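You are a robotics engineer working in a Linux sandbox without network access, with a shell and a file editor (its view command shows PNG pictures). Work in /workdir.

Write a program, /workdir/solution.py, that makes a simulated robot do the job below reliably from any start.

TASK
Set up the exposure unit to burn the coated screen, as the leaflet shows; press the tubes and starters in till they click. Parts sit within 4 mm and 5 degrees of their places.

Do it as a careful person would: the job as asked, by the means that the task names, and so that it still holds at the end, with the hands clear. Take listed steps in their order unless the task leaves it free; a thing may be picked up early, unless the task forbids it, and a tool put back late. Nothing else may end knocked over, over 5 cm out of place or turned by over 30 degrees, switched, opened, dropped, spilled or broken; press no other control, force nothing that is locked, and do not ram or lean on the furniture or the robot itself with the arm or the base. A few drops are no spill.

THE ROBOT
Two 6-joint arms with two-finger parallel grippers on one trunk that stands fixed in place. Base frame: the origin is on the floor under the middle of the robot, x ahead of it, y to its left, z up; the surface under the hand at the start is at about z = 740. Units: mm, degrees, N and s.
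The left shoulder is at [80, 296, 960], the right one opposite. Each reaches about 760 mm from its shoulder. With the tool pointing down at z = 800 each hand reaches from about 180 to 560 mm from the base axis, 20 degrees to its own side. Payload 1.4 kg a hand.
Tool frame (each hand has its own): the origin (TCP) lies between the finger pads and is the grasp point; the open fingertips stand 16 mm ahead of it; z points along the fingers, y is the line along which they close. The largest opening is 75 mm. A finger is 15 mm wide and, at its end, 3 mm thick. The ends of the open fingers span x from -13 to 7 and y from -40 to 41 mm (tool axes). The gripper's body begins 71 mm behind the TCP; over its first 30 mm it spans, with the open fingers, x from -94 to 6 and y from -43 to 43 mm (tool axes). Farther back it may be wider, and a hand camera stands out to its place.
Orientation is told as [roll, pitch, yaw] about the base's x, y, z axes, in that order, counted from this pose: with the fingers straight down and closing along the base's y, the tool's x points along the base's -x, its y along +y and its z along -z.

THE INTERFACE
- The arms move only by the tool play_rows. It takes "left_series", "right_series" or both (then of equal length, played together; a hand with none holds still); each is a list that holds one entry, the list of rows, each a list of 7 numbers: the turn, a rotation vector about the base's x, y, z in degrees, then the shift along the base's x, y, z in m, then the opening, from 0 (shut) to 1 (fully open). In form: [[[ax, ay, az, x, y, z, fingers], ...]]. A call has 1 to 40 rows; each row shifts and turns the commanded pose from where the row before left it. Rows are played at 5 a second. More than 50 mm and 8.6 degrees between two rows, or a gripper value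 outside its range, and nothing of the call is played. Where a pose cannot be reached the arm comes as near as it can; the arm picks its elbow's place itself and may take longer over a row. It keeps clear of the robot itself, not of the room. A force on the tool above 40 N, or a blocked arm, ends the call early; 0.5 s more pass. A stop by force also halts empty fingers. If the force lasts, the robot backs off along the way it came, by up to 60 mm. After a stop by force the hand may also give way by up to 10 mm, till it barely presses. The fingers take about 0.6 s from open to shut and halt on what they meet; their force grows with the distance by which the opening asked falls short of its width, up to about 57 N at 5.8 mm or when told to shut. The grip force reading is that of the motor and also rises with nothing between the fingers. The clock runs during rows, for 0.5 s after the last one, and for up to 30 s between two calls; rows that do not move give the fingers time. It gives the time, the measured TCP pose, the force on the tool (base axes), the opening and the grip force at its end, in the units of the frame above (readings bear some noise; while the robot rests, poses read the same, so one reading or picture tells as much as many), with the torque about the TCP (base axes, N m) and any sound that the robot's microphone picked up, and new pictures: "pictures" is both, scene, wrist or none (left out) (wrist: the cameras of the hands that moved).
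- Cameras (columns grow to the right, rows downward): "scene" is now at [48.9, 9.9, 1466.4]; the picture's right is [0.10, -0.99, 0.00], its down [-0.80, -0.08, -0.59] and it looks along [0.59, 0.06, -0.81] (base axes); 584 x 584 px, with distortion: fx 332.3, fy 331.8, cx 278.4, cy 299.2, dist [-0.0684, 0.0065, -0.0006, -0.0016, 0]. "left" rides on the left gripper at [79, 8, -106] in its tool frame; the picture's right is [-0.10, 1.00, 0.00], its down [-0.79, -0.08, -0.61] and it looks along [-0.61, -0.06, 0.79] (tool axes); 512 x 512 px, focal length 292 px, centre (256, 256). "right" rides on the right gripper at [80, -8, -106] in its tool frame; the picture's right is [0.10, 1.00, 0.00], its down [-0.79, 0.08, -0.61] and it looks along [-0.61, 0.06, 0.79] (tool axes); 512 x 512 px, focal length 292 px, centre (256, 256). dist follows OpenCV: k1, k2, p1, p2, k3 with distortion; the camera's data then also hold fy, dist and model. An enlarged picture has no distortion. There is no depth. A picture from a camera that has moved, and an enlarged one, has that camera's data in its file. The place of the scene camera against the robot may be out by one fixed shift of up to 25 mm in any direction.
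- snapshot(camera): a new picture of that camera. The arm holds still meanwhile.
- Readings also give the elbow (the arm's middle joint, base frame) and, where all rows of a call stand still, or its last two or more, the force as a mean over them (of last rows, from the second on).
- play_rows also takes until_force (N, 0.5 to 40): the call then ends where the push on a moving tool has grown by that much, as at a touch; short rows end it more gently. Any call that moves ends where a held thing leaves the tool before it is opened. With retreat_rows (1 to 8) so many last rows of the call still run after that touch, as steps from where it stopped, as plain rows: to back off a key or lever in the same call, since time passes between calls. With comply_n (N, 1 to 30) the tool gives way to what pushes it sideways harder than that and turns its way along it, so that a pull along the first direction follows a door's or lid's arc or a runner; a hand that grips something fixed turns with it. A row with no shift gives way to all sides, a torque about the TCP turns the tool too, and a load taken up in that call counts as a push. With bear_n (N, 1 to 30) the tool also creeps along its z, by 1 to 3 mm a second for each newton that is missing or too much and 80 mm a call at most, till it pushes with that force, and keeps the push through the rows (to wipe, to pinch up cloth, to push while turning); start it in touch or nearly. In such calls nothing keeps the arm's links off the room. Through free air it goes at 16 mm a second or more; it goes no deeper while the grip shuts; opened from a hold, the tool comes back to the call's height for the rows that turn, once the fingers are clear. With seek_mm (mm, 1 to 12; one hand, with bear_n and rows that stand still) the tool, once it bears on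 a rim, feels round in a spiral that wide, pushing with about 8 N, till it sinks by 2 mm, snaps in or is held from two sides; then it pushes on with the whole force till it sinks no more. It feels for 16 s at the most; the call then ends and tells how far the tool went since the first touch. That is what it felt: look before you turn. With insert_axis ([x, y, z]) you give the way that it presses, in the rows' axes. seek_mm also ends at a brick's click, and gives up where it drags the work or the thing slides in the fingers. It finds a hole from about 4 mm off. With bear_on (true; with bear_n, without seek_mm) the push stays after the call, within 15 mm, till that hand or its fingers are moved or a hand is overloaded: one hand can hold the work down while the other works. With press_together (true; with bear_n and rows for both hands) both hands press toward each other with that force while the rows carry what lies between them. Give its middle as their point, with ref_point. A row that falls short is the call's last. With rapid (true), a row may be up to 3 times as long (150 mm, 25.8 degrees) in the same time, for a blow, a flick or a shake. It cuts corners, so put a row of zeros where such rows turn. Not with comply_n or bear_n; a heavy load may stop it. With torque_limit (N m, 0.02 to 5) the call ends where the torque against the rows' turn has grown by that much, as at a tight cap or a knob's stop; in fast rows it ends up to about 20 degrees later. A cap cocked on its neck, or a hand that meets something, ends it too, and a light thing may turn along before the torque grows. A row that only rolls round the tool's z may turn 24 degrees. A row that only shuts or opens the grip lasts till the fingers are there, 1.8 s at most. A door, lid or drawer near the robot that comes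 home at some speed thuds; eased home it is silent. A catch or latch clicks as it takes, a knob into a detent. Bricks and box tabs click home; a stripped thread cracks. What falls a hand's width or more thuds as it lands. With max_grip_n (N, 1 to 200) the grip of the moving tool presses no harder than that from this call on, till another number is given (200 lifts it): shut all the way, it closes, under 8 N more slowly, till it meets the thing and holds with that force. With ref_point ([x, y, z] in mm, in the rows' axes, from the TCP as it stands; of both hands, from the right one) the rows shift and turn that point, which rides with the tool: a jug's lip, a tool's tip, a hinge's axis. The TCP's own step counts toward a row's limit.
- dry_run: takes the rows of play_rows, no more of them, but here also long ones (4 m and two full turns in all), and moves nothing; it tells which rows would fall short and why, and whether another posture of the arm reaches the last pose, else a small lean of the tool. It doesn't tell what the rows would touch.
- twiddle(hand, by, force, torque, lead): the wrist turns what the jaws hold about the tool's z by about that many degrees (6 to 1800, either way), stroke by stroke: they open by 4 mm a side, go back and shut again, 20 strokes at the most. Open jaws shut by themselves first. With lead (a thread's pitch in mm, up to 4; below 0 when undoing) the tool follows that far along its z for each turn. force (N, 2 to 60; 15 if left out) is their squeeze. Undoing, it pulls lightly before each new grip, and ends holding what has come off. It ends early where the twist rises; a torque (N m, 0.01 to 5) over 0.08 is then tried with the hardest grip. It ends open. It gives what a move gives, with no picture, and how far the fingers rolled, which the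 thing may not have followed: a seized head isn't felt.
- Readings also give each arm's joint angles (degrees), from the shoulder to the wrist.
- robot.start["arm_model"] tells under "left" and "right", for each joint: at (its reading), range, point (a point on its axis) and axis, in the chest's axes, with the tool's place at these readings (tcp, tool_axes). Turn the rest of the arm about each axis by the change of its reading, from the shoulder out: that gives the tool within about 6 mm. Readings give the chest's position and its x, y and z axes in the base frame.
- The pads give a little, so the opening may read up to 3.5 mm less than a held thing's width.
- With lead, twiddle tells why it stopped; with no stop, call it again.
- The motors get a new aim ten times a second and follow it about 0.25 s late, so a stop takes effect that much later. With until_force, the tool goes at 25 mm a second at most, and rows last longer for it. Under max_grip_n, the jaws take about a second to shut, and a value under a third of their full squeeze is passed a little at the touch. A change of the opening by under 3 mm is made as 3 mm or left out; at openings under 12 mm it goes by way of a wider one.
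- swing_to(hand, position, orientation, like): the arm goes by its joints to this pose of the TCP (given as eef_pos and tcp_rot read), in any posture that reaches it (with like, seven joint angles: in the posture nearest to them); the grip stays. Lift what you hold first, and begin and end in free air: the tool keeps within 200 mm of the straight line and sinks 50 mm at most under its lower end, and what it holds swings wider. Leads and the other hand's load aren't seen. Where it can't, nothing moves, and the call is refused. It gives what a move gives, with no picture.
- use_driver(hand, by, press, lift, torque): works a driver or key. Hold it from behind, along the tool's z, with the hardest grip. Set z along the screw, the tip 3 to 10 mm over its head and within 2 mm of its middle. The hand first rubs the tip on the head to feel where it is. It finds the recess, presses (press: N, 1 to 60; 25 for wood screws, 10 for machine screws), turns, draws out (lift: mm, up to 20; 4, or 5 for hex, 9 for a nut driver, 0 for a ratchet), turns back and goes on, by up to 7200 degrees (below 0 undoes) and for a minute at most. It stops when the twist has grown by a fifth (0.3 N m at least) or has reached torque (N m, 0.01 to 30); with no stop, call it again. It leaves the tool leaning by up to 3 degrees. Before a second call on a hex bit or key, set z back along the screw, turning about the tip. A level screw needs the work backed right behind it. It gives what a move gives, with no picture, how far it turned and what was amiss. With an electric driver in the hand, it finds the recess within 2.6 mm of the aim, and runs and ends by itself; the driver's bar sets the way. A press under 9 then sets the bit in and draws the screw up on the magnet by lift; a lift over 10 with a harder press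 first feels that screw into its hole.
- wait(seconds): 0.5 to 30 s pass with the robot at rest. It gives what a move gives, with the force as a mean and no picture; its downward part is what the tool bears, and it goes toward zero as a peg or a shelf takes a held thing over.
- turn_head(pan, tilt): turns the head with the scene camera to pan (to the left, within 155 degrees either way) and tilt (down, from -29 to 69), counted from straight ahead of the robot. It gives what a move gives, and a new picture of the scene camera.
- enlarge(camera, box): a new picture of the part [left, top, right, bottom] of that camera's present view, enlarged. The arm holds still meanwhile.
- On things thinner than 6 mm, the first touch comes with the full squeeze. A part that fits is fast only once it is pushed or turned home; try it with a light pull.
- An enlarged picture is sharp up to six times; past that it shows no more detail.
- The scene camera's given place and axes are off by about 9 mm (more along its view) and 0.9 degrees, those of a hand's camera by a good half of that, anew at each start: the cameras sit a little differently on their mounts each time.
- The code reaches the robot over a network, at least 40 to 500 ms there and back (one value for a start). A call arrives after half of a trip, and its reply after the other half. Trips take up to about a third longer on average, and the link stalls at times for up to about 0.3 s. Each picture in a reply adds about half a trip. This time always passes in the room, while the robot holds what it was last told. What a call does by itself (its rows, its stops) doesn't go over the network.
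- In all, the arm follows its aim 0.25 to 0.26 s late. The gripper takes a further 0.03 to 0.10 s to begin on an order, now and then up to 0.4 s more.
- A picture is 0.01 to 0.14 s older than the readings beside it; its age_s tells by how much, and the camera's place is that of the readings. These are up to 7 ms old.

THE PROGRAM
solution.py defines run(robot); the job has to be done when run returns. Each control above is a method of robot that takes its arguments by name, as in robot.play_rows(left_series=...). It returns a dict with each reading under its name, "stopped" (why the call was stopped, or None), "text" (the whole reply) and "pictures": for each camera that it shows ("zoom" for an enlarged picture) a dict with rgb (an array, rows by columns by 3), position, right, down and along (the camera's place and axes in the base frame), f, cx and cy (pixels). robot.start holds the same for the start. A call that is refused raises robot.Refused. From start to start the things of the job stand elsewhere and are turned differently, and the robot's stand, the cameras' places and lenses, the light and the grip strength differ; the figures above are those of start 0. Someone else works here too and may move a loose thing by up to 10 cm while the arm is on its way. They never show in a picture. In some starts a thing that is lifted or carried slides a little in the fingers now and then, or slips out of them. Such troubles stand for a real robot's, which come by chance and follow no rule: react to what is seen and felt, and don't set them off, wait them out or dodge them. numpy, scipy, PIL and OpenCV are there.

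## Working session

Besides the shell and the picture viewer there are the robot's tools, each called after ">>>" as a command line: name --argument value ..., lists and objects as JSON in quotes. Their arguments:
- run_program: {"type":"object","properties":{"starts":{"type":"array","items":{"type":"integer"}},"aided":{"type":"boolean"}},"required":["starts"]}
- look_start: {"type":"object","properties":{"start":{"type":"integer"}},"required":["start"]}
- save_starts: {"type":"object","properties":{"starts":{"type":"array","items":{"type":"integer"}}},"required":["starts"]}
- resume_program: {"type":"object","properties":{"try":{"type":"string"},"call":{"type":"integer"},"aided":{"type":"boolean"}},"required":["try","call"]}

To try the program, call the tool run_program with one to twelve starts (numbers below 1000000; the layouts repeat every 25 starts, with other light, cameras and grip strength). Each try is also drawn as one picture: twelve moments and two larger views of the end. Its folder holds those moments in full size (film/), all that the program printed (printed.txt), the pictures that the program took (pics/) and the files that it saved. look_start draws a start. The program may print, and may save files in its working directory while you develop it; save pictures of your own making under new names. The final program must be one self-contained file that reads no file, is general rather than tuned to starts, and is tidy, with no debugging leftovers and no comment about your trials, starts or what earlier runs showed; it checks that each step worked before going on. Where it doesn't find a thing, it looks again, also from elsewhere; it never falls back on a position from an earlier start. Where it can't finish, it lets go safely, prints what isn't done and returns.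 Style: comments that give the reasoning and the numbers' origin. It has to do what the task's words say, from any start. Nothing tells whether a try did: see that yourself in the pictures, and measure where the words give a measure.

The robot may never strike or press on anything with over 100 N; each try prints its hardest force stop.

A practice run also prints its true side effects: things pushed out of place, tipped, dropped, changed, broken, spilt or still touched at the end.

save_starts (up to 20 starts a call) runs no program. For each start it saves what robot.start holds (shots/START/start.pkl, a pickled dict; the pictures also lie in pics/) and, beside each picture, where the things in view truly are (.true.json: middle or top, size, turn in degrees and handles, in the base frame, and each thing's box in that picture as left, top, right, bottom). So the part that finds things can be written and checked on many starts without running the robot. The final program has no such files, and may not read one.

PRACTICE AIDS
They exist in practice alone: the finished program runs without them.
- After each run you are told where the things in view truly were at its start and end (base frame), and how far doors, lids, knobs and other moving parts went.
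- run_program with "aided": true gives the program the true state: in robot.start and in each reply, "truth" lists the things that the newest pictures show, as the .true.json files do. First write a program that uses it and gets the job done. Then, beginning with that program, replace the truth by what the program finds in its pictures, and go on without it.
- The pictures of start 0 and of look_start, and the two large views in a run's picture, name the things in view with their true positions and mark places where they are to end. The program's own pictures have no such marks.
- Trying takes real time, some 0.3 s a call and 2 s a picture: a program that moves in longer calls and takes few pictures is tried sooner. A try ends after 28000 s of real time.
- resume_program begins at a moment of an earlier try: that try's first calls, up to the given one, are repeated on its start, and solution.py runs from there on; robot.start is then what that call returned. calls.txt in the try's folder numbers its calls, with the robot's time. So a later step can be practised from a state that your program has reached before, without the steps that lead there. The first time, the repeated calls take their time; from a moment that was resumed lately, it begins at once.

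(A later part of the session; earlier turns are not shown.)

```bash
cd /workdir && cat src/90_job.py
```

```text
# ------------------------------------------------------------------------------------------------
# The job.
# ------------------------------------------------------------------------------------------------

class Job:
    def __init__(self, robot):
        self.world = World(robot)
        self.pan = robot.start['head pan, tilt'][0]  # the head starts out facing the work
        self.troubles = Trouble, robot.Refused, np.linalg.LinAlgError
        self.seated = []  # the things that are in place, in the order of the steps
        self.chosen = None  # the thing that is on its way there
        self.drags = 0
        self.leg = None  # from the moment a hand sets out for a thing until it has let go again

    def park(self, *arms):
        for arm in arms:
            if np.abs(arm.parked - arm.angles).max() > 10:
                travel(self.world, arm, arm.parked)

    def go(self, arm, T):
        self.park(*(other for other in self.world.arms if other is not arm))
        travel(self.world, arm, arm.angles_for(T)[0])

    def watch(self, arms, thing, *more):
        """Look at a thing from close by, and then from another side; tells each time whether it was seen."""
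        middle = apply(thing.pose(), [thing.model.middle])[0]
        for arm, T in outlooks(self.world, arms, middle, 60 + thing.model.radius / 2):
            arm.open(75)
            self.go(arm, T)
            yield self.world.look(arm, *more, thing)[-1]

    def inspect(self, thing):
        thing.lost = thing.lost or not any(self.watch(self.world.arms, thing))

    def review(self):
        """A part that jams may lift or shift what lies under it. Such steps count as undone."""
        while self.seated and not self.seated[-1].clicked and not any(self.watch(self.world.arms, self.seated[-1])):
            top = self.seated.pop()
            top.carrier, top.lost = None, True

    def overviews(self):
        """Overhead views: by the head at three angles, and then by the hands over the case and all the table."""
        world = self.world
        for pan, tilt in ((0, 58), (18, 64), (-18, 52)):
            self.park(*world.arms)
            yield world.head, world.overview(self.pan + pan, tilt)
        if not world.boards[0].lost:
            spots = [(world.case.pose()[:2, 3], 2)]
            spots += [((world.edge + x, y), 1) for x in (330, 130) for y in (0, -250, 250, -450, 450)]
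            for spot, sides in spots:
                for arm, T in outlooks(world, world.arms, (*spot, TABLE), 190)[:sides]:
                    arm.open(75)
                    self.go(arm, T)
                    region = np.repeat(spot, 2) + (-170, 170, -170, 170)
                    yield arm, overhead([arm.picture(block(*region, TABLE, TABLE + 1))], arm.camera(), region)

    def search(self):
        """Find all that is lost, and make sure of each find from close by."""
        world, views = self.world, self.overviews()
        while (lost := world.lost()) and (view := next(views, None)):
            world.survey(*view)
            if world.case in lost and not world.case.lost:  # it is large and crisp, and so shows the arms' errors best
                world.case.lost = not any([seen for arm in world.arms for seen in self.watch([arm], world.case)])
            for thing in sorted(set(lost) & set(world.things(world.case)), key=lambda thing: -thing.pose()[1, 3]):
                self.inspect(thing)
        if world.case.lost:
            raise Trouble('the case cannot be found')

    def grip(self, leg):
        """Close the fingers on a thing. Gives False if it no longer lies as the leg was planned for."""
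        world, arm, thing, planned = self.world, leg.arm, leg.thing, leg.thing.pose()
        self.leg = leg
        arm.open(leg.opening)
        self.go(arm, backed(planned @ leg.approach, HOVER))
        for distances in ((22,), (12, 5, 0)):
            if not world.look(arm, thing)[0]:
                raise Trouble(f'the {thing.kind.name} is not where it was')
            if displacement(thing.kind, thing.pose(), planned) > 5:
                self.let_go()
                return False
            for distance in distances:  # short steps, each of which makes up for the last one's miss
                arm.move(backed(thing.pose() @ leg.approach, distance))
        for _ in range(2):  # friction may hold the hand up, and at their very tips the fingers have no hold
            if gap(arm.pose(), thing.pose() @ leg.approach)[2] > 1:
                arm.move(thing.pose() @ leg.approach)
        arm.shut(thing.kind.squeeze)
        if not -4.5 < arm.width - leg.width < 2:
            raise Trouble(f'the fingers missed the {thing.kind.name}')
        return True

    def lift(self):
        leg, arm, thing = self.leg, self.leg.arm, self.leg.thing
        leg.origin, leg.unladen = (arm.pose(), apply(thing.pose(), thing.model.corners)[:, 2].min()), arm.lag
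        thing.put(thing.pose() @ leg.approach @ inv(leg.hold), spread(1.5, 1.5, 1.5, 2, 2, 2), arm)
        arm.held, thing.lifted = thing, True
        for height in (LIFT, LIFT + 10):  # the first move shows how far the arm sags under the load
            arm.move(shift(z=height) @ leg.origin[0])
        if leg.delicate:
            self.world.look(arm, thing)

    def let_go(self, T=None):
        """Open the fingers and draw back. A held thing is left at T."""
        arm, opening = self.leg.arm, self.leg.opening
        if arm.held:
            arm.held.put(T, spread(2, 2, 2, 2, 2, 2))
        arm.held, start = None, arm.pose()
        arm.open(opening)
        self.leg = None
        for distance in (20, HOVER):
            arm.move(backed(start, distance), free=distance > 20)

    def lower(self, support):
        """Bring the held thing down on its target, which may be a seat on a support."""
        world, leg, arm, thing, kind = self.world, self.leg, self.leg.arm, self.leg.thing, self.leg.thing.kind
        supports, entry = ([*dict.fromkeys((world.case, support))], kind.entry) if support else ([], 0)
        local = inv(support.pose()) @ leg.target if support else None

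        def target(height=0):
            return shift(z=height) @ (support.pose() @ local if support else leg.target)

        def goal(height):
            return target(height) @ inv(thing.pose()) @ arm.pose()

        self.go(arm, goal(entry + LIFT))
        for _ in range(3):
            seen = world.look(arm, *supports, thing)[:-1] if leg.delicate else []
            arm.move(goal(entry + 13))
            if support and not any(seen + world.look(arm, *supports, thing)[:-1]):
                raise Trouble(f'the place for the {kind.name} cannot be seen')
            points, room = hand_points(round(arm.width))
            if clearance(apply(goal(0), points), room, world.bodies(thing)) < -3 or strain(arm, goal(0)) == np.inf:
                raise Trouble(f'the {kind.name} has slid too far in the fingers')
            # Friction holds the arm back by some 3 mm either way, so it is lined up on the way down only.
            for height in entry + np.array([9, 5.5, 2.5]):
                arm.move(goal(height))
                if displacement(kind, thing.pose(), target(), (1, 1, 0)) < 1.3:
                    break
            for height in np.linspace(entry, -3, int(entry / 5) + 2):
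                arm.move(goal(height), 10, free=False)
                if gap(arm.pose(), goal(height))[2] > 7:
                    break
            if support:
                self.feel(goal(0))
            if not support or self.press(goal(0)):
                arm.lag = leg.unladen  # else the arm would spring away as it opens
                arm.move(shift(z=-1) @ arm.pose(), 10, free=False)
                return self.let_go(target())
            arm.move(goal(entry + LIFT))
        raise Trouble(f'the {kind.name} does not go in')

    def feel(self, T):
        """While the hand is held up above T, bear lightly on the thing and rub in widening circles, turning to and fro.

        The soft arm slides only what rubs very little, and friction takes up 3 mm of each circle.
        They end on opposite sides, so what the ends miss on average is how far the hand has crept.
        """
        arm, thing, lead = self.leg.arm, self.leg.thing, np.zeros(6)
        middle = apply(inv(arm.pose()) @ thing.pose(), [thing.model.middle])[0]
        circle = [np.array([np.cos(a), np.sin(a), 0, 0, 0, .5 * (not thing.kind.round)]) for a in np.radians(range(0, 360, 45))]
        for radius in (2, -2, 4, -4, 5, -5, 6, -6, 8, -8):
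            miss = gap(T, arm.pose())
            if -miss[2] < thing.kind.home - 1 or thing.clicked:
                break
            lead += .4 * miss * LEVEL_STEP
            force = 1.3 if -miss[2] > thing.kind.entry - 3 else 2.5
            arm.send([arm.bearing(nudge(shift(z=-miss[2]) @ T, lead + radius * point), force, middle) for point in circle], 20)

    def press(self, T):
        """Tell whether the held thing is home; one that clicks is pressed harder and harder until it does."""
        arm, thing = self.leg.arm, self.leg.thing
        if not thing.kind.clicks:
            miss = gap(T, arm.pose())
            return -miss[2] < thing.kind.home and norm(miss[:2]) < 6
        for force in (6, 9, 12, 16, 20, 24, 28, 32, 36):  # the robot would stop at 40 N
            if thing.clicked or force > 6 and gap(arm.pose(), T)[2] > 4:
                break
            with contextlib.suppress(Blocked):
                arm.push(T, force)
        with contextlib.suppress(Blocked):
            arm.push(T, 0)
        return thing.clicked

    def carry(self, leg, support):
        """Make one leg. Tells whether the thing has been heard or seen to be in its seat on the support."""
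        world, arm, thing = self.world, leg.arm, leg.thing
        local = inv(support.pose()) @ leg.target
        if not self.grip(leg):
            return False
        self.lift()
        self.lower(support if leg.last else None)
        if not leg.last:
            if not world.look(arm, thing)[0]:
                self.inspect(thing)
            return False
        if thing.clicked:
            return True
        supports, seen = [*dict.fromkeys((world.case, support))], False
        for sight in itertools.chain([world.look(arm, *supports, thing)[-1]], self.watch(world.arms, thing, *supports)):
            seen |= sight
            if sight and displacement(thing.kind, thing.pose(), support.pose() @ local) < 4:
                return True
        thing.lost = not seen
        raise Trouble(f'the {thing.kind.name} does not lie in its place')

    def slide(self, arm, way, force=0):
        """Slide something, bearing on it with that force. Each short step leans harder by what the last one fell short."""
        start, lead = arm.pose(), np.zeros(6)
        for part in np.minimum(1, np.arange(stride(way) / 8 + 4) * 8 / stride(way)):
            arm.send([arm.bearing(nudge(start, part * way + lead), force)], 8)
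            lead += part * way - gap(arm.pose(), start) * LEVEL_STEP
        arm.move(arm.pose(), 8, free=False)

    def drag(self, leg):
        """Move the case by its wall."""
        arm, case = leg.arm, leg.thing
        if self.grip(leg):
            start, before = arm.pose(), case.pose()
            self.slide(arm, gap(leg.target @ inv(before) @ start, start) * LEVEL_STEP)
            case.put(nudge(before, gap(arm.pose() @ inv(start) @ before, before) * LEVEL_STEP), spread(8, 8, .1, .05, .05, 5))
            self.let_go()
            self.inspect(case)

    def rake(self, thing):
        """Draw a thing nearer that no grip can bring to its place."""
        found = plan_rake(self.world, thing)
        if not found:
            raise Trouble(f'the {thing.kind.name} cannot be brought to its place')
        arm, touch, way = found
        arm.open(0)
        self.go(arm, shift(z=40) @ thing.pose() @ touch)
        for heights in ((20,), (12, 5, 0)):
            if not self.world.look(arm, thing)[0]:
                self.inspect(thing)
                raise Trouble(f'the {thing.kind.name} is not where it was')
            for height in heights:
                arm.move(shift(z=height) @ thing.pose() @ touch, free=height > 0)
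        self.slide(arm, way, 3)
        arm.move(shift(z=40) @ arm.pose())
        thing.put(nudge(thing.pose(), .7 * way), spread(12, 12, 1, 1, 1, 12))
        self.inspect(thing)

    def empty_hand(self):
        """End a leg that went wrong. What is still loose in the fingers goes back to where it was taken from."""
        arm, thing = self.leg.arm, self.leg.thing
        arm.send([arm.aim(arm.angles)], rest=3)
        if arm.held and not thing.clicked and self.leg.returns < 2:
            self.leg.returns += 1
            T, ground = self.leg.origin
            lowest = apply(T @ inv(arm.pose()) @ thing.pose(), thing.model.corners)[:, 2].min()
            T = shift(z=max(ground - lowest, 0)) @ T
            arm.move(shift(z=thing.kind.entry + LIFT) @ arm.pose(), free=False)
            self.go(arm, shift(z=LIFT) @ T)
            for height in (10, 4, -2):
                arm.move(shift(z=height) @ T, free=height > 5)
        self.let_go(thing.pose())

    def attempt(self, action, *arguments):
        """Repeat an action until it is done, setting things right after each trouble."""
        failures, suspects = 0, []
        for _ in range(20):
            try:
                if self.leg:
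                    suspects = [self.leg.thing, self.world.case]
                    self.empty_hand()
                while suspects:
                    self.inspect(suspects.pop())
                    if not suspects:
                        self.review()
                if action(*arguments, failures):
                    return
            except self.troubles as trouble:
                print('Trying again:', trouble)
                failures += 1
                if failures == 8:
                    break
        raise Trouble('it went wrong too often')

    def prepare(self, failures):
        """Find everything, and bring the case within easy reach."""
        self.search()
        leg = plan_drag(self.world) if failures < 3 and self.drags < 3 else None
        if leg:
            self.drags += 1
            self.drag(leg)
        return not leg

    def advance(self, failures):
        """Make one more leg toward the next step; tells whether that has completed it."""
        world, (kind, below, local) = self.world, STEPS[len(self.seated)]
        support = next(thing for thing in (world.case, *self.seated) if thing.kind is below)
        if not (self.chosen and self.chosen.clicked):
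            self.search()
            if any(thing.lifted for thing in world.lost()):  # it may lie just where the next one is to go
                raise Trouble(f'the {kind.name} that was in the hand cannot be found')
            things = [thing for thing in world.things(*self.seated) if thing.kind is kind]
            if not things:
                raise Trouble(f'no {kind.name} can be found')
            legs = []
            for group in ([thing for thing in things if thing.lifted], things):  # first what may lie in the others' way
                legs = legs or [leg for thing in group if (leg := plan(world, thing, support.pose() @ local))]
            if not legs:
                self.rake(things[failures % len(things)])
                return False
            leg = min(legs, key=lambda leg: leg.cost)
            self.chosen = leg.thing
            leg.thing.tried.append(leg.grip)
            seated = self.carry(leg, support)
            leg.thing.tried.clear()
            if not seated:
                return False
        self.chosen.put(support.pose() @ local, spread(1, 1, .2, .2, .2, .6), support)
        self.seated.append(self.chosen)
        self.chosen = None
        return True

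    def work(self):
        for arm in self.world.arms:
            self.world.calibrate_camera(arm)
        self.attempt(self.prepare)
        while len(self.seated) < len(STEPS):
            self.attempt(self.advance)

    def rest(self, failures):
        self.park(*self.world.arms)
        return True


def run(robot):
    job = Job(robot)
    for action in (job.work, lambda: job.attempt(job.rest)):
        try:
            action()
        except job.troubles as trouble:
            print('Giving up:', trouble)
    left = [kind.name for kind, _, _ in STEPS[len(job.seated):]]
    print('Not put in: ' + ', '.join(left) if left else 'The exposure unit is set up.')
```

```bash
cd /workdir && cat src/00_head.py src/10_geometry.py src/30_shapes.py src/35_kinds.py
```

```text
"""Sets up the exposure unit: three tubes, three starters, glass, film, screen, pad and two weights.

Everything is found by laying the edges of solid models on the cameras' pictures. The same fits
keep correcting the arms' and cameras' errors, so that the hands can close in to about a millimetre.
Each part is gripped, looked at in the hand, lowered into its guides and checked: tubes and starters
by their click, all others by a look. After any trouble the hand is emptied, what is missing is
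searched for again, and the step is tried anew.
"""
import contextlib
import copy
import functools
import itertools

import cv2
import numpy as np
from numpy.lib.stride_tricks import sliding_window_view
from scipy.linalg import block_diag
from scipy.spatial import ConvexHull
from scipy.spatial.transform import Rotation

# ------------------------------------------------------------------------------------------------
# Geometry. Poses are 4 x 4 matrices (or stacks of them); units are mm and degrees.
# ------------------------------------------------------------------------------------------------

X, Y, Z = np.eye(3)
LEVEL_STEP = np.array([1, 1, 0, 0, 0, 1])  # the part of a step that keeps a thing on the table
inv = np.linalg.inv
norm = np.linalg.norm


def unit(v):
    return v / norm(v, axis=-1, keepdims=True)


def rot(vector):
    """The rotation matrix of a rotation vector."""
    flat = Rotation.from_rotvec(np.radians(vector).reshape(-1, 3))
    return flat.as_matrix().reshape(np.shape(vector)[:-1] + (3, 3))


def pose(R=np.eye(3), p=(0, 0, 0)):
    T = np.zeros(np.broadcast_shapes(np.shape(R)[:-2], np.shape(p)[:-1]) + (4, 4))
    T[..., :3, :3], T[..., :3, 3], T[..., 3, 3] = R, p, 1
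    return T


def shift(x=0, y=0, z=0):
    return pose(p=(x, y, z))


def turn(axis, degrees):
    return pose(rot(np.multiply.outer(degrees, axis)))


def apply(T, points):
    return np.asarray(points, float) @ T[..., :3, :3].swapaxes(-1, -2) + T[..., None, :3, 3]


def nudge(T, step):
    """T shifted by step[:3] and turned about its own origin by step[3:], both in the outer axes."""
    return pose(rot(step[..., 3:]) @ T[..., :3, :3], T[..., :3, 3] + step[..., :3])


def gap(A, B):
    """The step that nudges B into A."""
    R = A[..., :3, :3] @ B[..., :3, :3].swapaxes(-1, -2)
    angle = Rotation.from_matrix(R.reshape(-1, 3, 3)).as_rotvec(degrees=True).reshape(R.shape[:-1])
    return np.concatenate([A[..., :3, 3] - B[..., :3, 3], angle], -1)


def stride(step):
    """The length of a step as the robot limits its rows, to which 8.6 degrees are as much as 50 mm."""
    return max(norm(step[:3]), norm(step[3:]) * 50 / 8.6)


def heading(v):
    return np.degrees(np.arctan2(v[..., 1], v[..., 0]))


def angle_between(a, b):
    return np.degrees(np.arccos(np.clip((unit(a) * unit(b)).sum(-1), -1, 1)))


def spread(*sigma):
    """A covariance matrix from standard deviations."""
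    return np.diag(np.square(np.hstack(sigma), dtype=float))


def turned(cov, R):
    """The covariance of a step, told in other axes."""
    both = np.kron(np.eye(2), R)
    return both @ cov @ both.T


# ------------------------------------------------------------------------------------------------
# The arms' kinematics, with the lengths and ranges of the robot's arm model. The six angles are
# the turn of the shoulder, the pitch of upper arm, forearm and wrist, the hand's sideways lean
# and its roll; side is 1 for the left arm and -1 for the right.
# ------------------------------------------------------------------------------------------------

DOWN = turn(Y, 180)  # the tool at roll, pitch and yaw 0
UPPER_ARM, FOREARM, WRIST, HAND = 264., np.array([245., 0, 60]), 74., np.array([-44., 0, -166.3])
# The elbow is straight at -76 degrees. Near there it may flip, and friction reads as a huge force.
LOWEST, HIGHEST = np.array([[-148, -88, -63, -178, -88, -118], [148, 118, 75, -2, 88, 118]])


def shoulder(side):
    return np.array([60., 300 * side, 960])


def forward(side, angles):
    """The pose of the TCP."""
    a = np.moveaxis(np.asarray(angles, float), -1, 0)
    return (shift(*shoulder(side)) @ turn(Z, a[0]) @ shift(x=20) @ turn(Y, a[1]) @ shift(z=UPPER_ARM)
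            @ turn(Y, a[2]) @ shift(*FOREARM) @ turn(Y, a[3]) @ shift(z=-WRIST) @ turn(X, a[4])
            @ turn(Z, a[5]) @ shift(*HAND) @ DOWN)


def inverse(side, T):
    """The angles for a pose of the TCP, elbow up, and how many mm of reach are left to spare."""
    R = T[..., :3, :3] @ DOWN[:3, :3]
    w = T[..., :3, 3] - R @ HAND - shoulder(side)
    yaw = np.arctan2(w[..., 1], w[..., 0])
    c, s = np.cos(yaw)[..., None], np.sin(yaw)[..., None]
    out, across = c * R[..., 0, :] + s * R[..., 1, :], c * R[..., 1, :] - s * R[..., 0, :]
    pitch = np.arctan2(out[..., 2], R[..., 2, 2])
    lean, roll = -np.arcsin(np.clip(across[..., 2], -1, 1)), np.arctan2(across[..., 0], across[..., 1])
    x = np.hypot(w[..., 0], w[..., 1]) - 20 + WRIST * np.sin(pitch)
    z = w[..., 2] + WRIST * np.cos(pitch)
    a, b, d = UPPER_ARM, norm(FOREARM), np.hypot(x, z)
    upper = np.arctan2(x, z) - np.arccos(np.clip((a * a + d * d - b * b) / (2 * a * d), -1, 1))
    elbow = np.arccos(np.clip((d * d - a * a - b * b) / (2 * a * b), -1, 1)) - np.arctan2(FOREARM[0], FOREARM[2])
    return np.degrees(np.stack([yaw, upper, elbow, pitch - upper - elbow, lean, roll], -1)), a + b - d
# ------------------------------------------------------------------------------------------------
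# The things of the job, with sizes measured in close pictures. Flat things have their origin in
# the middle of the underside and their back toward +y; round ones have it in their centre and
# their axis along z.
# ------------------------------------------------------------------------------------------------

TABLE = 740.
ROWS = (-45, 0, 45)  # y of the lamps in the case
TUBE_X, SOCKET_X = -24, 78


def corner_guides(x, y, length, thickness, bottom, top):
    """Four black angles around a rectangle of half sizes x and y, with a lead-in of 2 mm."""
    def section(inner):
        outer = inner + thickness
        return [(outer, bottom), (inner, bottom), (inner, top - 2), (inner + 2, top), (outer, top)]
    return mirrored([(prism('x', x + thickness - length, x + thickness, section(y)), 'black'),
                     (prism('y', y + thickness - length, y + thickness, section(x)), 'black')], X, Y)


def case_solids():
    solids = [(block(-102, 102, -78, 78, 0, 8), 'floor'), (block(-30, 30, -88, -80, 56, 56.2), 'yellow')]
    solids += mirrored([(block(-114, 114, 78, 90, 0, 56), 'blue', 1.2)], Y)
    solids += mirrored([(block(102, 114, -78, 78, 0, 56), 'blue', 1.2)], X)
    solids += corner_guides(109, 85, 30, 5, 56, 65)
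    clip = mirrored([(prism('x', 54, 62, [(11.2, 8), (8.2, 8), (8.2, 28.1), (10.7, 30), (11.2, 30)]), 'white')], Y)
    clip += [(block(54, 62, -8.2, 8.2, 8, 20), 'white'),
             (prism('y', -11, 11, [(69.5, 8), (75.5, 8), (75.5, 37.3), (71.5, 37.3), (69.5, 35.3)]), 'white')]
    socket = [(lathe([(15, 8), (15, 21)]), 'black'), (lathe([(11, 21), (11, 21.05)]), 'hole')]
    for y in ROWS:
        solids += placed(mirrored(clip, X), shift(TUBE_X, y)) + placed(socket, shift(SOCKET_X, y))
    return solids


def glass_solids():
    tab_and_pin = [(block(83, 104.5, -4.8, 4.8, 4, 29.6), 'black', 1.5),
                   (lathe([(3, 4), (3, 18.5), (1.5, 20)], 35, 68, 16), 'mirror')]
    return ([(block(-103, 103, -79, 79, 0, 4), 'clear')] + mirrored([(block(-108, 108, 79, 84, 0, 4), 'black')], Y)
            + mirrored([(block(103, 108, -79, 79, 0, 4), 'black')] + tab_and_pin, X)
            + placed(corner_guides(75.9, 55.9, 16, 4, 4, 14), shift(y=-2)))


def film_solids():
    return ([(block(-60, 60, -63, 49, 0, .6), 'film'), (block(-55, 55, 49, 63, 0, 12.6), 'orange'),
             (lathe([(11.25, .6), (11.25, .65)], 0, 2), 'black')]
            + mirrored([(lathe([(3.7, 12.6), (3.7, 12.65)], 35, 56, 16), 'hole')], X))


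def screen_solids():
    return ([(block(-59, 59, -39, 39, 0, 1.4), 'purple')] + mirrored([(block(-75, 75, 39, 55, 0, 20), 'beech', 1)], Y)
            + mirrored([(block(59, 75, -39, 39, 0, 20), 'beech', 1)], X))


def pad_solids():
    foam = np.r_[block(-55.7, 55.7, -35.7, 35.7, 0, 0), block(-57.5, 57.5, -37.5, 37.5, 2, 20.3)]
    peg = [(lathe([(4, 24.8), (4, 37.5), (2.5, 39)], 37, 0, 16), 'mirror')]
    return [(foam, 'black'), (block(-57.5, 57.5, -37.5, 37.5, 20.3, 24.8), 'beech', .4),
            (block(-6, 6, -24.8, 24.8, 24.8, 46.8), 'beech', 1.6)] + mirrored(peg, X)


def weight_solids():
    bore = [(lathe([(4.7, 18), (4.7, 18.06)], sides=16), 'hole')]
    return [(lathe([(18, -18), (18, 18)], sides=32), 'mirror')] + mirrored(bore, Z)


def starter_solids():
    return [(lathe([(8.8, -18), (10.5, -16.6), (10.5, 6)]), 'white'), (lathe([(10.5, 6), (10.5, 12)]), 'green'),
            (lathe([(10.5, 12), (10.5, 17.3), (9.1, 18)]), 'white')]


def tube_solids():
    return [(lathe([(7.72, -59.3), (7.72, 59.3)]), 'lamp')] + mirrored([(lathe([(7.9, 59.3), (7.9, 68)]), 'cap')], Z)


def board_solids():
    return [(block(-150, 150, -170, 170, 0, 9), 'board')]


def lamp_board_solids():
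    cradle = [(block(-4, 4, -12, 12, 9, 13), 'cradle')] + mirrored([(block(-4, 4, 9, 12, 13, 21), 'cradle')], Y)
    return board_solids() + [solid for x in (-115, -11) for y in (-142, -94, -46) for solid in placed(cradle, shift(x, y))]


def leaflet_solids():
    """The foot of the leaflet, which leans back, and the room that it takes up with its stand."""
    return [(prism('x', -215, 215, [(0, 0), (3, 0), (23, 100), (20, 100)]), 'white'),
            (prism('x', -215, 215, [(20, 100), (23, 100), (63, 300), (60, 300)]), 'hand'),
            (block(-220, 220, -5, 150, 0, 300), 'clear')]


# A finger as (z, x of its slanting back edge, thickness) in the tool's frame; its straight edge is at x = 6.5.
FINGER = np.array([(16, -7, 2.7), (8, -14, 4.3), (-2, -23, 5.9), (-14, -38, 8.7), (-28, -58, 14.8),
                   (-42, -78, 23), (-55, -97, 31), (-71, -97, 31)])
TIP = FINGER[0, 0]


@functools.cache
def fingertips(width):
    """The outline of the fingers' last 44 mm as their own camera sees it."""
    rings = [[(6.5, width / 2, z), (6.5, width / 2 + thickness, z), (-7.1 - .84 * (TIP - z), width / 2 + thickness, z),
              (-7.1 - .84 * (TIP - z), width / 2 + .038 * (TIP - z), z)] for z, _, thickness in FINGER[:5]]
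    model = Model(mirrored([(np.array(a + b), 'finger') for a, b in zip(rings, rings[1:])], Y))
    z, y = model.edges[..., 2], model.edges[:, :1, 1]
    joint = (z[:, 0] == z[:, 1]) & (z[:, 0] < TIP)
    inner_crease = (model.normals[..., 0] > .9).any(1) & (model.normals[..., 1] * np.sign(y) < -.9).any(1)
    keep = ~joint & ~inner_crease & (model.normals.prod(1).sum(1) < .9)
    model.edges, model.normals, model.rounding = model.edges[keep], model.normals[keep], model.rounding[keep]
    return model


@functools.cache
def hand_model(width):
    """The gripper, a little oversize, as something that hides other things."""
    rings = [block(back - 1, 7, width / 2 - .3, width / 2 + thickness + .7, z + .7, z) for z, back, thickness in FINGER]
    fingers = [(np.vstack(rings[a:b + 1]), 'hand') for a, b in ((0, 2), (2, 3), (3, 4), (4, 7))]
    return Model(mirrored(fingers, Y) + [(block(-96, 12, -48, 48, -170, -66), 'hand')])


@functools.cache
def hand_points(width):
    """Points that stand for the gripper, its camera and the wrist, and the room that each needs."""
    points = []
    for z in (16, 12, 8, 3, -2, -8, -14, -21, -28, -42, -55):
        back, thickness = (np.interp(-z, -FINGER[:, 0], FINGER[:, k]) for k in (1, 2))
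        points += [(x, side * (width / 2 + y), z) for x in np.linspace(6.5, back, min(7, int(3 - back / 7)))
                   for y in (0, thickness) for side in (1, -1)]
    points += [(x, y, z) for x in (6, -44, -94) for y in (-43, -15, 15, 43) for z in (-71, -101)]
    points += [(x, y, z) for x, z in ((89, -98), (69, -114), (105, -119), (40, -110)) for y in (-21, 0, 21)]
    room = .02 * norm(np.array(points) - (0, 0, TIP), axis=1)  # the hand may lean a degree more than is known
    return np.array(points + [(-44, 0, -120), (-44, 0, -166)], float), np.r_[room, 36, 45]
# ------------------------------------------------------------------------------------------------
# Kinds of things: how each may lie, which turns leave it as it was, and how it can be gripped.
# ------------------------------------------------------------------------------------------------

def grips(points, up, closing, width, depths, leans=range(-70, 71, 10), cost=0.):
    """Grips as (pose of the tool on the thing, width, cost).

    The fingers close along `closing`, either way round, and may lean about that line, for there
    their pads stay flat on the thing. The tips pass a point by one of the depths; the first point
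    and the first depth are the best.
    """
    found = []
    for (i, point), (j, depth), lean, y in itertools.product(enumerate(points), enumerate(depths), leans,
                                                             (closing, -closing)):
        z = rot(y * lean) @ -up
        found.append((pose(np.c_[np.cross(y, z), y, z], point + z * (depth - TIP)), width, cost + .5 * (i > 0) + .5 * j))
    return found


class Kind:
    """rests are (pose on level ground at the origin, the range of yaws that look different)."""

    def __init__(self, name, solids, rests, alike=(np.eye(4),), ways=(), entry=0., squeeze=57, clicks=False):
        self.name, self.model, self.rests, self.alike = name, Model(solids), rests, np.array(alike)
        self.entry = entry  # how far above its seat it first meets what guides it in
        self.home = 3 if clicks else max(3, entry / 4)  # how far above its seat it may seem to be when it is in
        self.squeeze, self.clicks, self.round = squeeze, clicks, len(alike) > 2
        self.grips, self.widths, self.costs = (np.array([way[k] for way in ways]) for k in range(3))
        low, high = self.model.corners.min(0), self.model.corners.max(0)
        axes = [np.linspace(a, b, int((b - a) / 22) + 2) for a, b in zip(low, high)]
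        self.filling = np.stack(np.meshgrid(*axes), -1).reshape(-1, 3)  # points all through its box
        self.core = (low + high) / 2 + np.r_[[(0, 0, 0)], .6 * (self.model.corners - (low + high) / 2)]  # and well inside it


def yawed(rests, step, tilts=(np.eye(4),)):
    """The rests, tilted in these ways and turned in steps of about so many degrees."""
    return np.concatenate([turn(Z, np.linspace(0, span, int(np.ceil(span / step)) or 1, endpoint=False))
                           @ tilt @ rest for rest, span in rests for tilt in tilts])


LEVEL, LYING, FLIPPED = np.eye(4), turn(Y, 90), turn(Y, 180)
HALF_TURN, SPINS = turn(Z, [0, 180]), turn(Z, np.arange(0, 360, 15))
AROUND = range(-130, 131, 5)  # leans from the axis of a round thing, from over its top to beyond its side

CASE = Kind('case', case_solids(), [(LEVEL, 360)],
            ways=[way for wall, across in ((108, X), (-108, X), (84, Y), (-84, Y))
                  for way in grips([wall * across + 46 * Z], Z, across, 12, (10,))])
DECK = Model([(block(-200, 170, -470, 470, 600, 900), 'clear')]  # the robot's own stand, with the room that it keeps
             + mirrored([(lathe([(80, 900), (80, 1100)], 60, 300), 'clear')], Y))
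WALL, LAUNDRY = (Model([(block(0, 1000, 0, y, TABLE, TABLE + z), 'clear')]) for y, z in ((300, 800), (-300, 65)))
LEAFLET = Kind('leaflet', leaflet_solids(), [])
BOARD, LAMP_BOARD = Kind('board', board_solids(), []), Kind('lamp board', lamp_board_solids(), [])
TUBE = Kind('tube', tube_solids(), [(shift(z=8) @ LYING, 180)], np.r_[SPINS, SPINS @ FLIPPED],
            grips([(0, 0, 0), (0, 0, -25), (0, 0, 25)], X, Y, 16, (5.5, 3.5))[::2], entry=17.3, squeeze=30, clicks=True)
STARTER = Kind('starter', starter_solids(), [(shift(z=18), 0), (shift(z=10.5) @ LYING, 360), (shift(z=18) @ FLIPPED, 0)],
               SPINS, grips([(0, 0, 8), (0, 0, 2)], Z, Y, 21, (8, 5), AROUND)[::2]
               + grips([(0, 0, 0)], X, Z, 36, (5,), (0,), cost=2), entry=9, squeeze=40, clicks=True)
GLASS = Kind('glass', glass_solids(), [(LEVEL, 360)], entry=9,
             ways=[way for x in (-93.7, 93.7) for way in grips([(x, 0, 19)], Z, X, 21.5, (12, 9))
                   + grips([(x, 0, 19)], Z, Y, 9.6, (12, 9), cost=1)])
FILM = Kind('film', film_solids(), [(LEVEL, 360)], entry=16, squeeze=25,
            ways=grips([(x, 56, 7) for x in (0, -20, 20, -40, 40)], Z, Y, 14, (4, 1, -2)))
SCREEN = Kind('screen', screen_solids(), [(LEVEL, 180)], HALF_TURN, entry=10,
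              ways=grips([(0, 47, 12), (-20, 47, 12), (20, 47, 12)], Z, Y, 16, (7, 4))
              + grips([(67, 0, 12), (67, -18, 12), (67, 18, 12)], Z, X, 16, (7, 4), cost=.5))
PAD = Kind('pad', pad_solids(), [(LEVEL, 180)], HALF_TURN, entry=18.4,
           ways=grips([(0, y, 37) for y in (0, -15, 15)], Z, X, 12, (9, 6))
           + grips([(0, 0, 37)], Z, Y, 50, (9, 6), cost=.5)
           + [way for closing in rot(np.outer(range(0, 180, 30), Z)) @ X
              for way in grips([(37, 0, 34)], Z, closing, 8, (6,), cost=4)])
WEIGHT = Kind('weight', weight_solids(), [(shift(z=18), 0), (shift(z=18) @ LYING, 180)], np.r_[SPINS, SPINS @ FLIPPED],
              grips([(0, 0, 3)], Z, Y, 36, (13, 9), range(-90, 91, 5))[::2], entry=14.2)
PARTS = {GLASS: 1, FILM: 1, SCREEN: 1, PAD: 1, TUBE: 3, STARTER: 3, WEIGHT: 2}  # large ones first

# The leaflet's steps: what goes in, on what, and where on that.
STEPS = ([(TUBE, CASE, shift(TUBE_X, y, 28) @ LYING) for y in ROWS]
         + [(STARTER, CASE, shift(SOCKET_X, y, 30)) for y in ROWS]
         + [(GLASS, CASE, shift(z=56)), (FILM, GLASS, shift(0, 12, 4)), (SCREEN, GLASS, shift(0, -2, 4.6)),
            (PAD, SCREEN, shift(z=1.6))] + [(WEIGHT, PAD, shift(x, 0, 42.8)) for x in (-37, 37)])


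def displacement(kind, A, B, axes=(1, 1, 1)):
    """How far, along these axes, the corners of a thing at A are from where they would be at B."""
    corners = kind.model.corners * (Z if kind.round else 1)  # of a round thing, only the axis
    return norm((apply(A @ kind.alike, corners) - apply(B, corners)) * axes, axis=-1).max(1).min()
```

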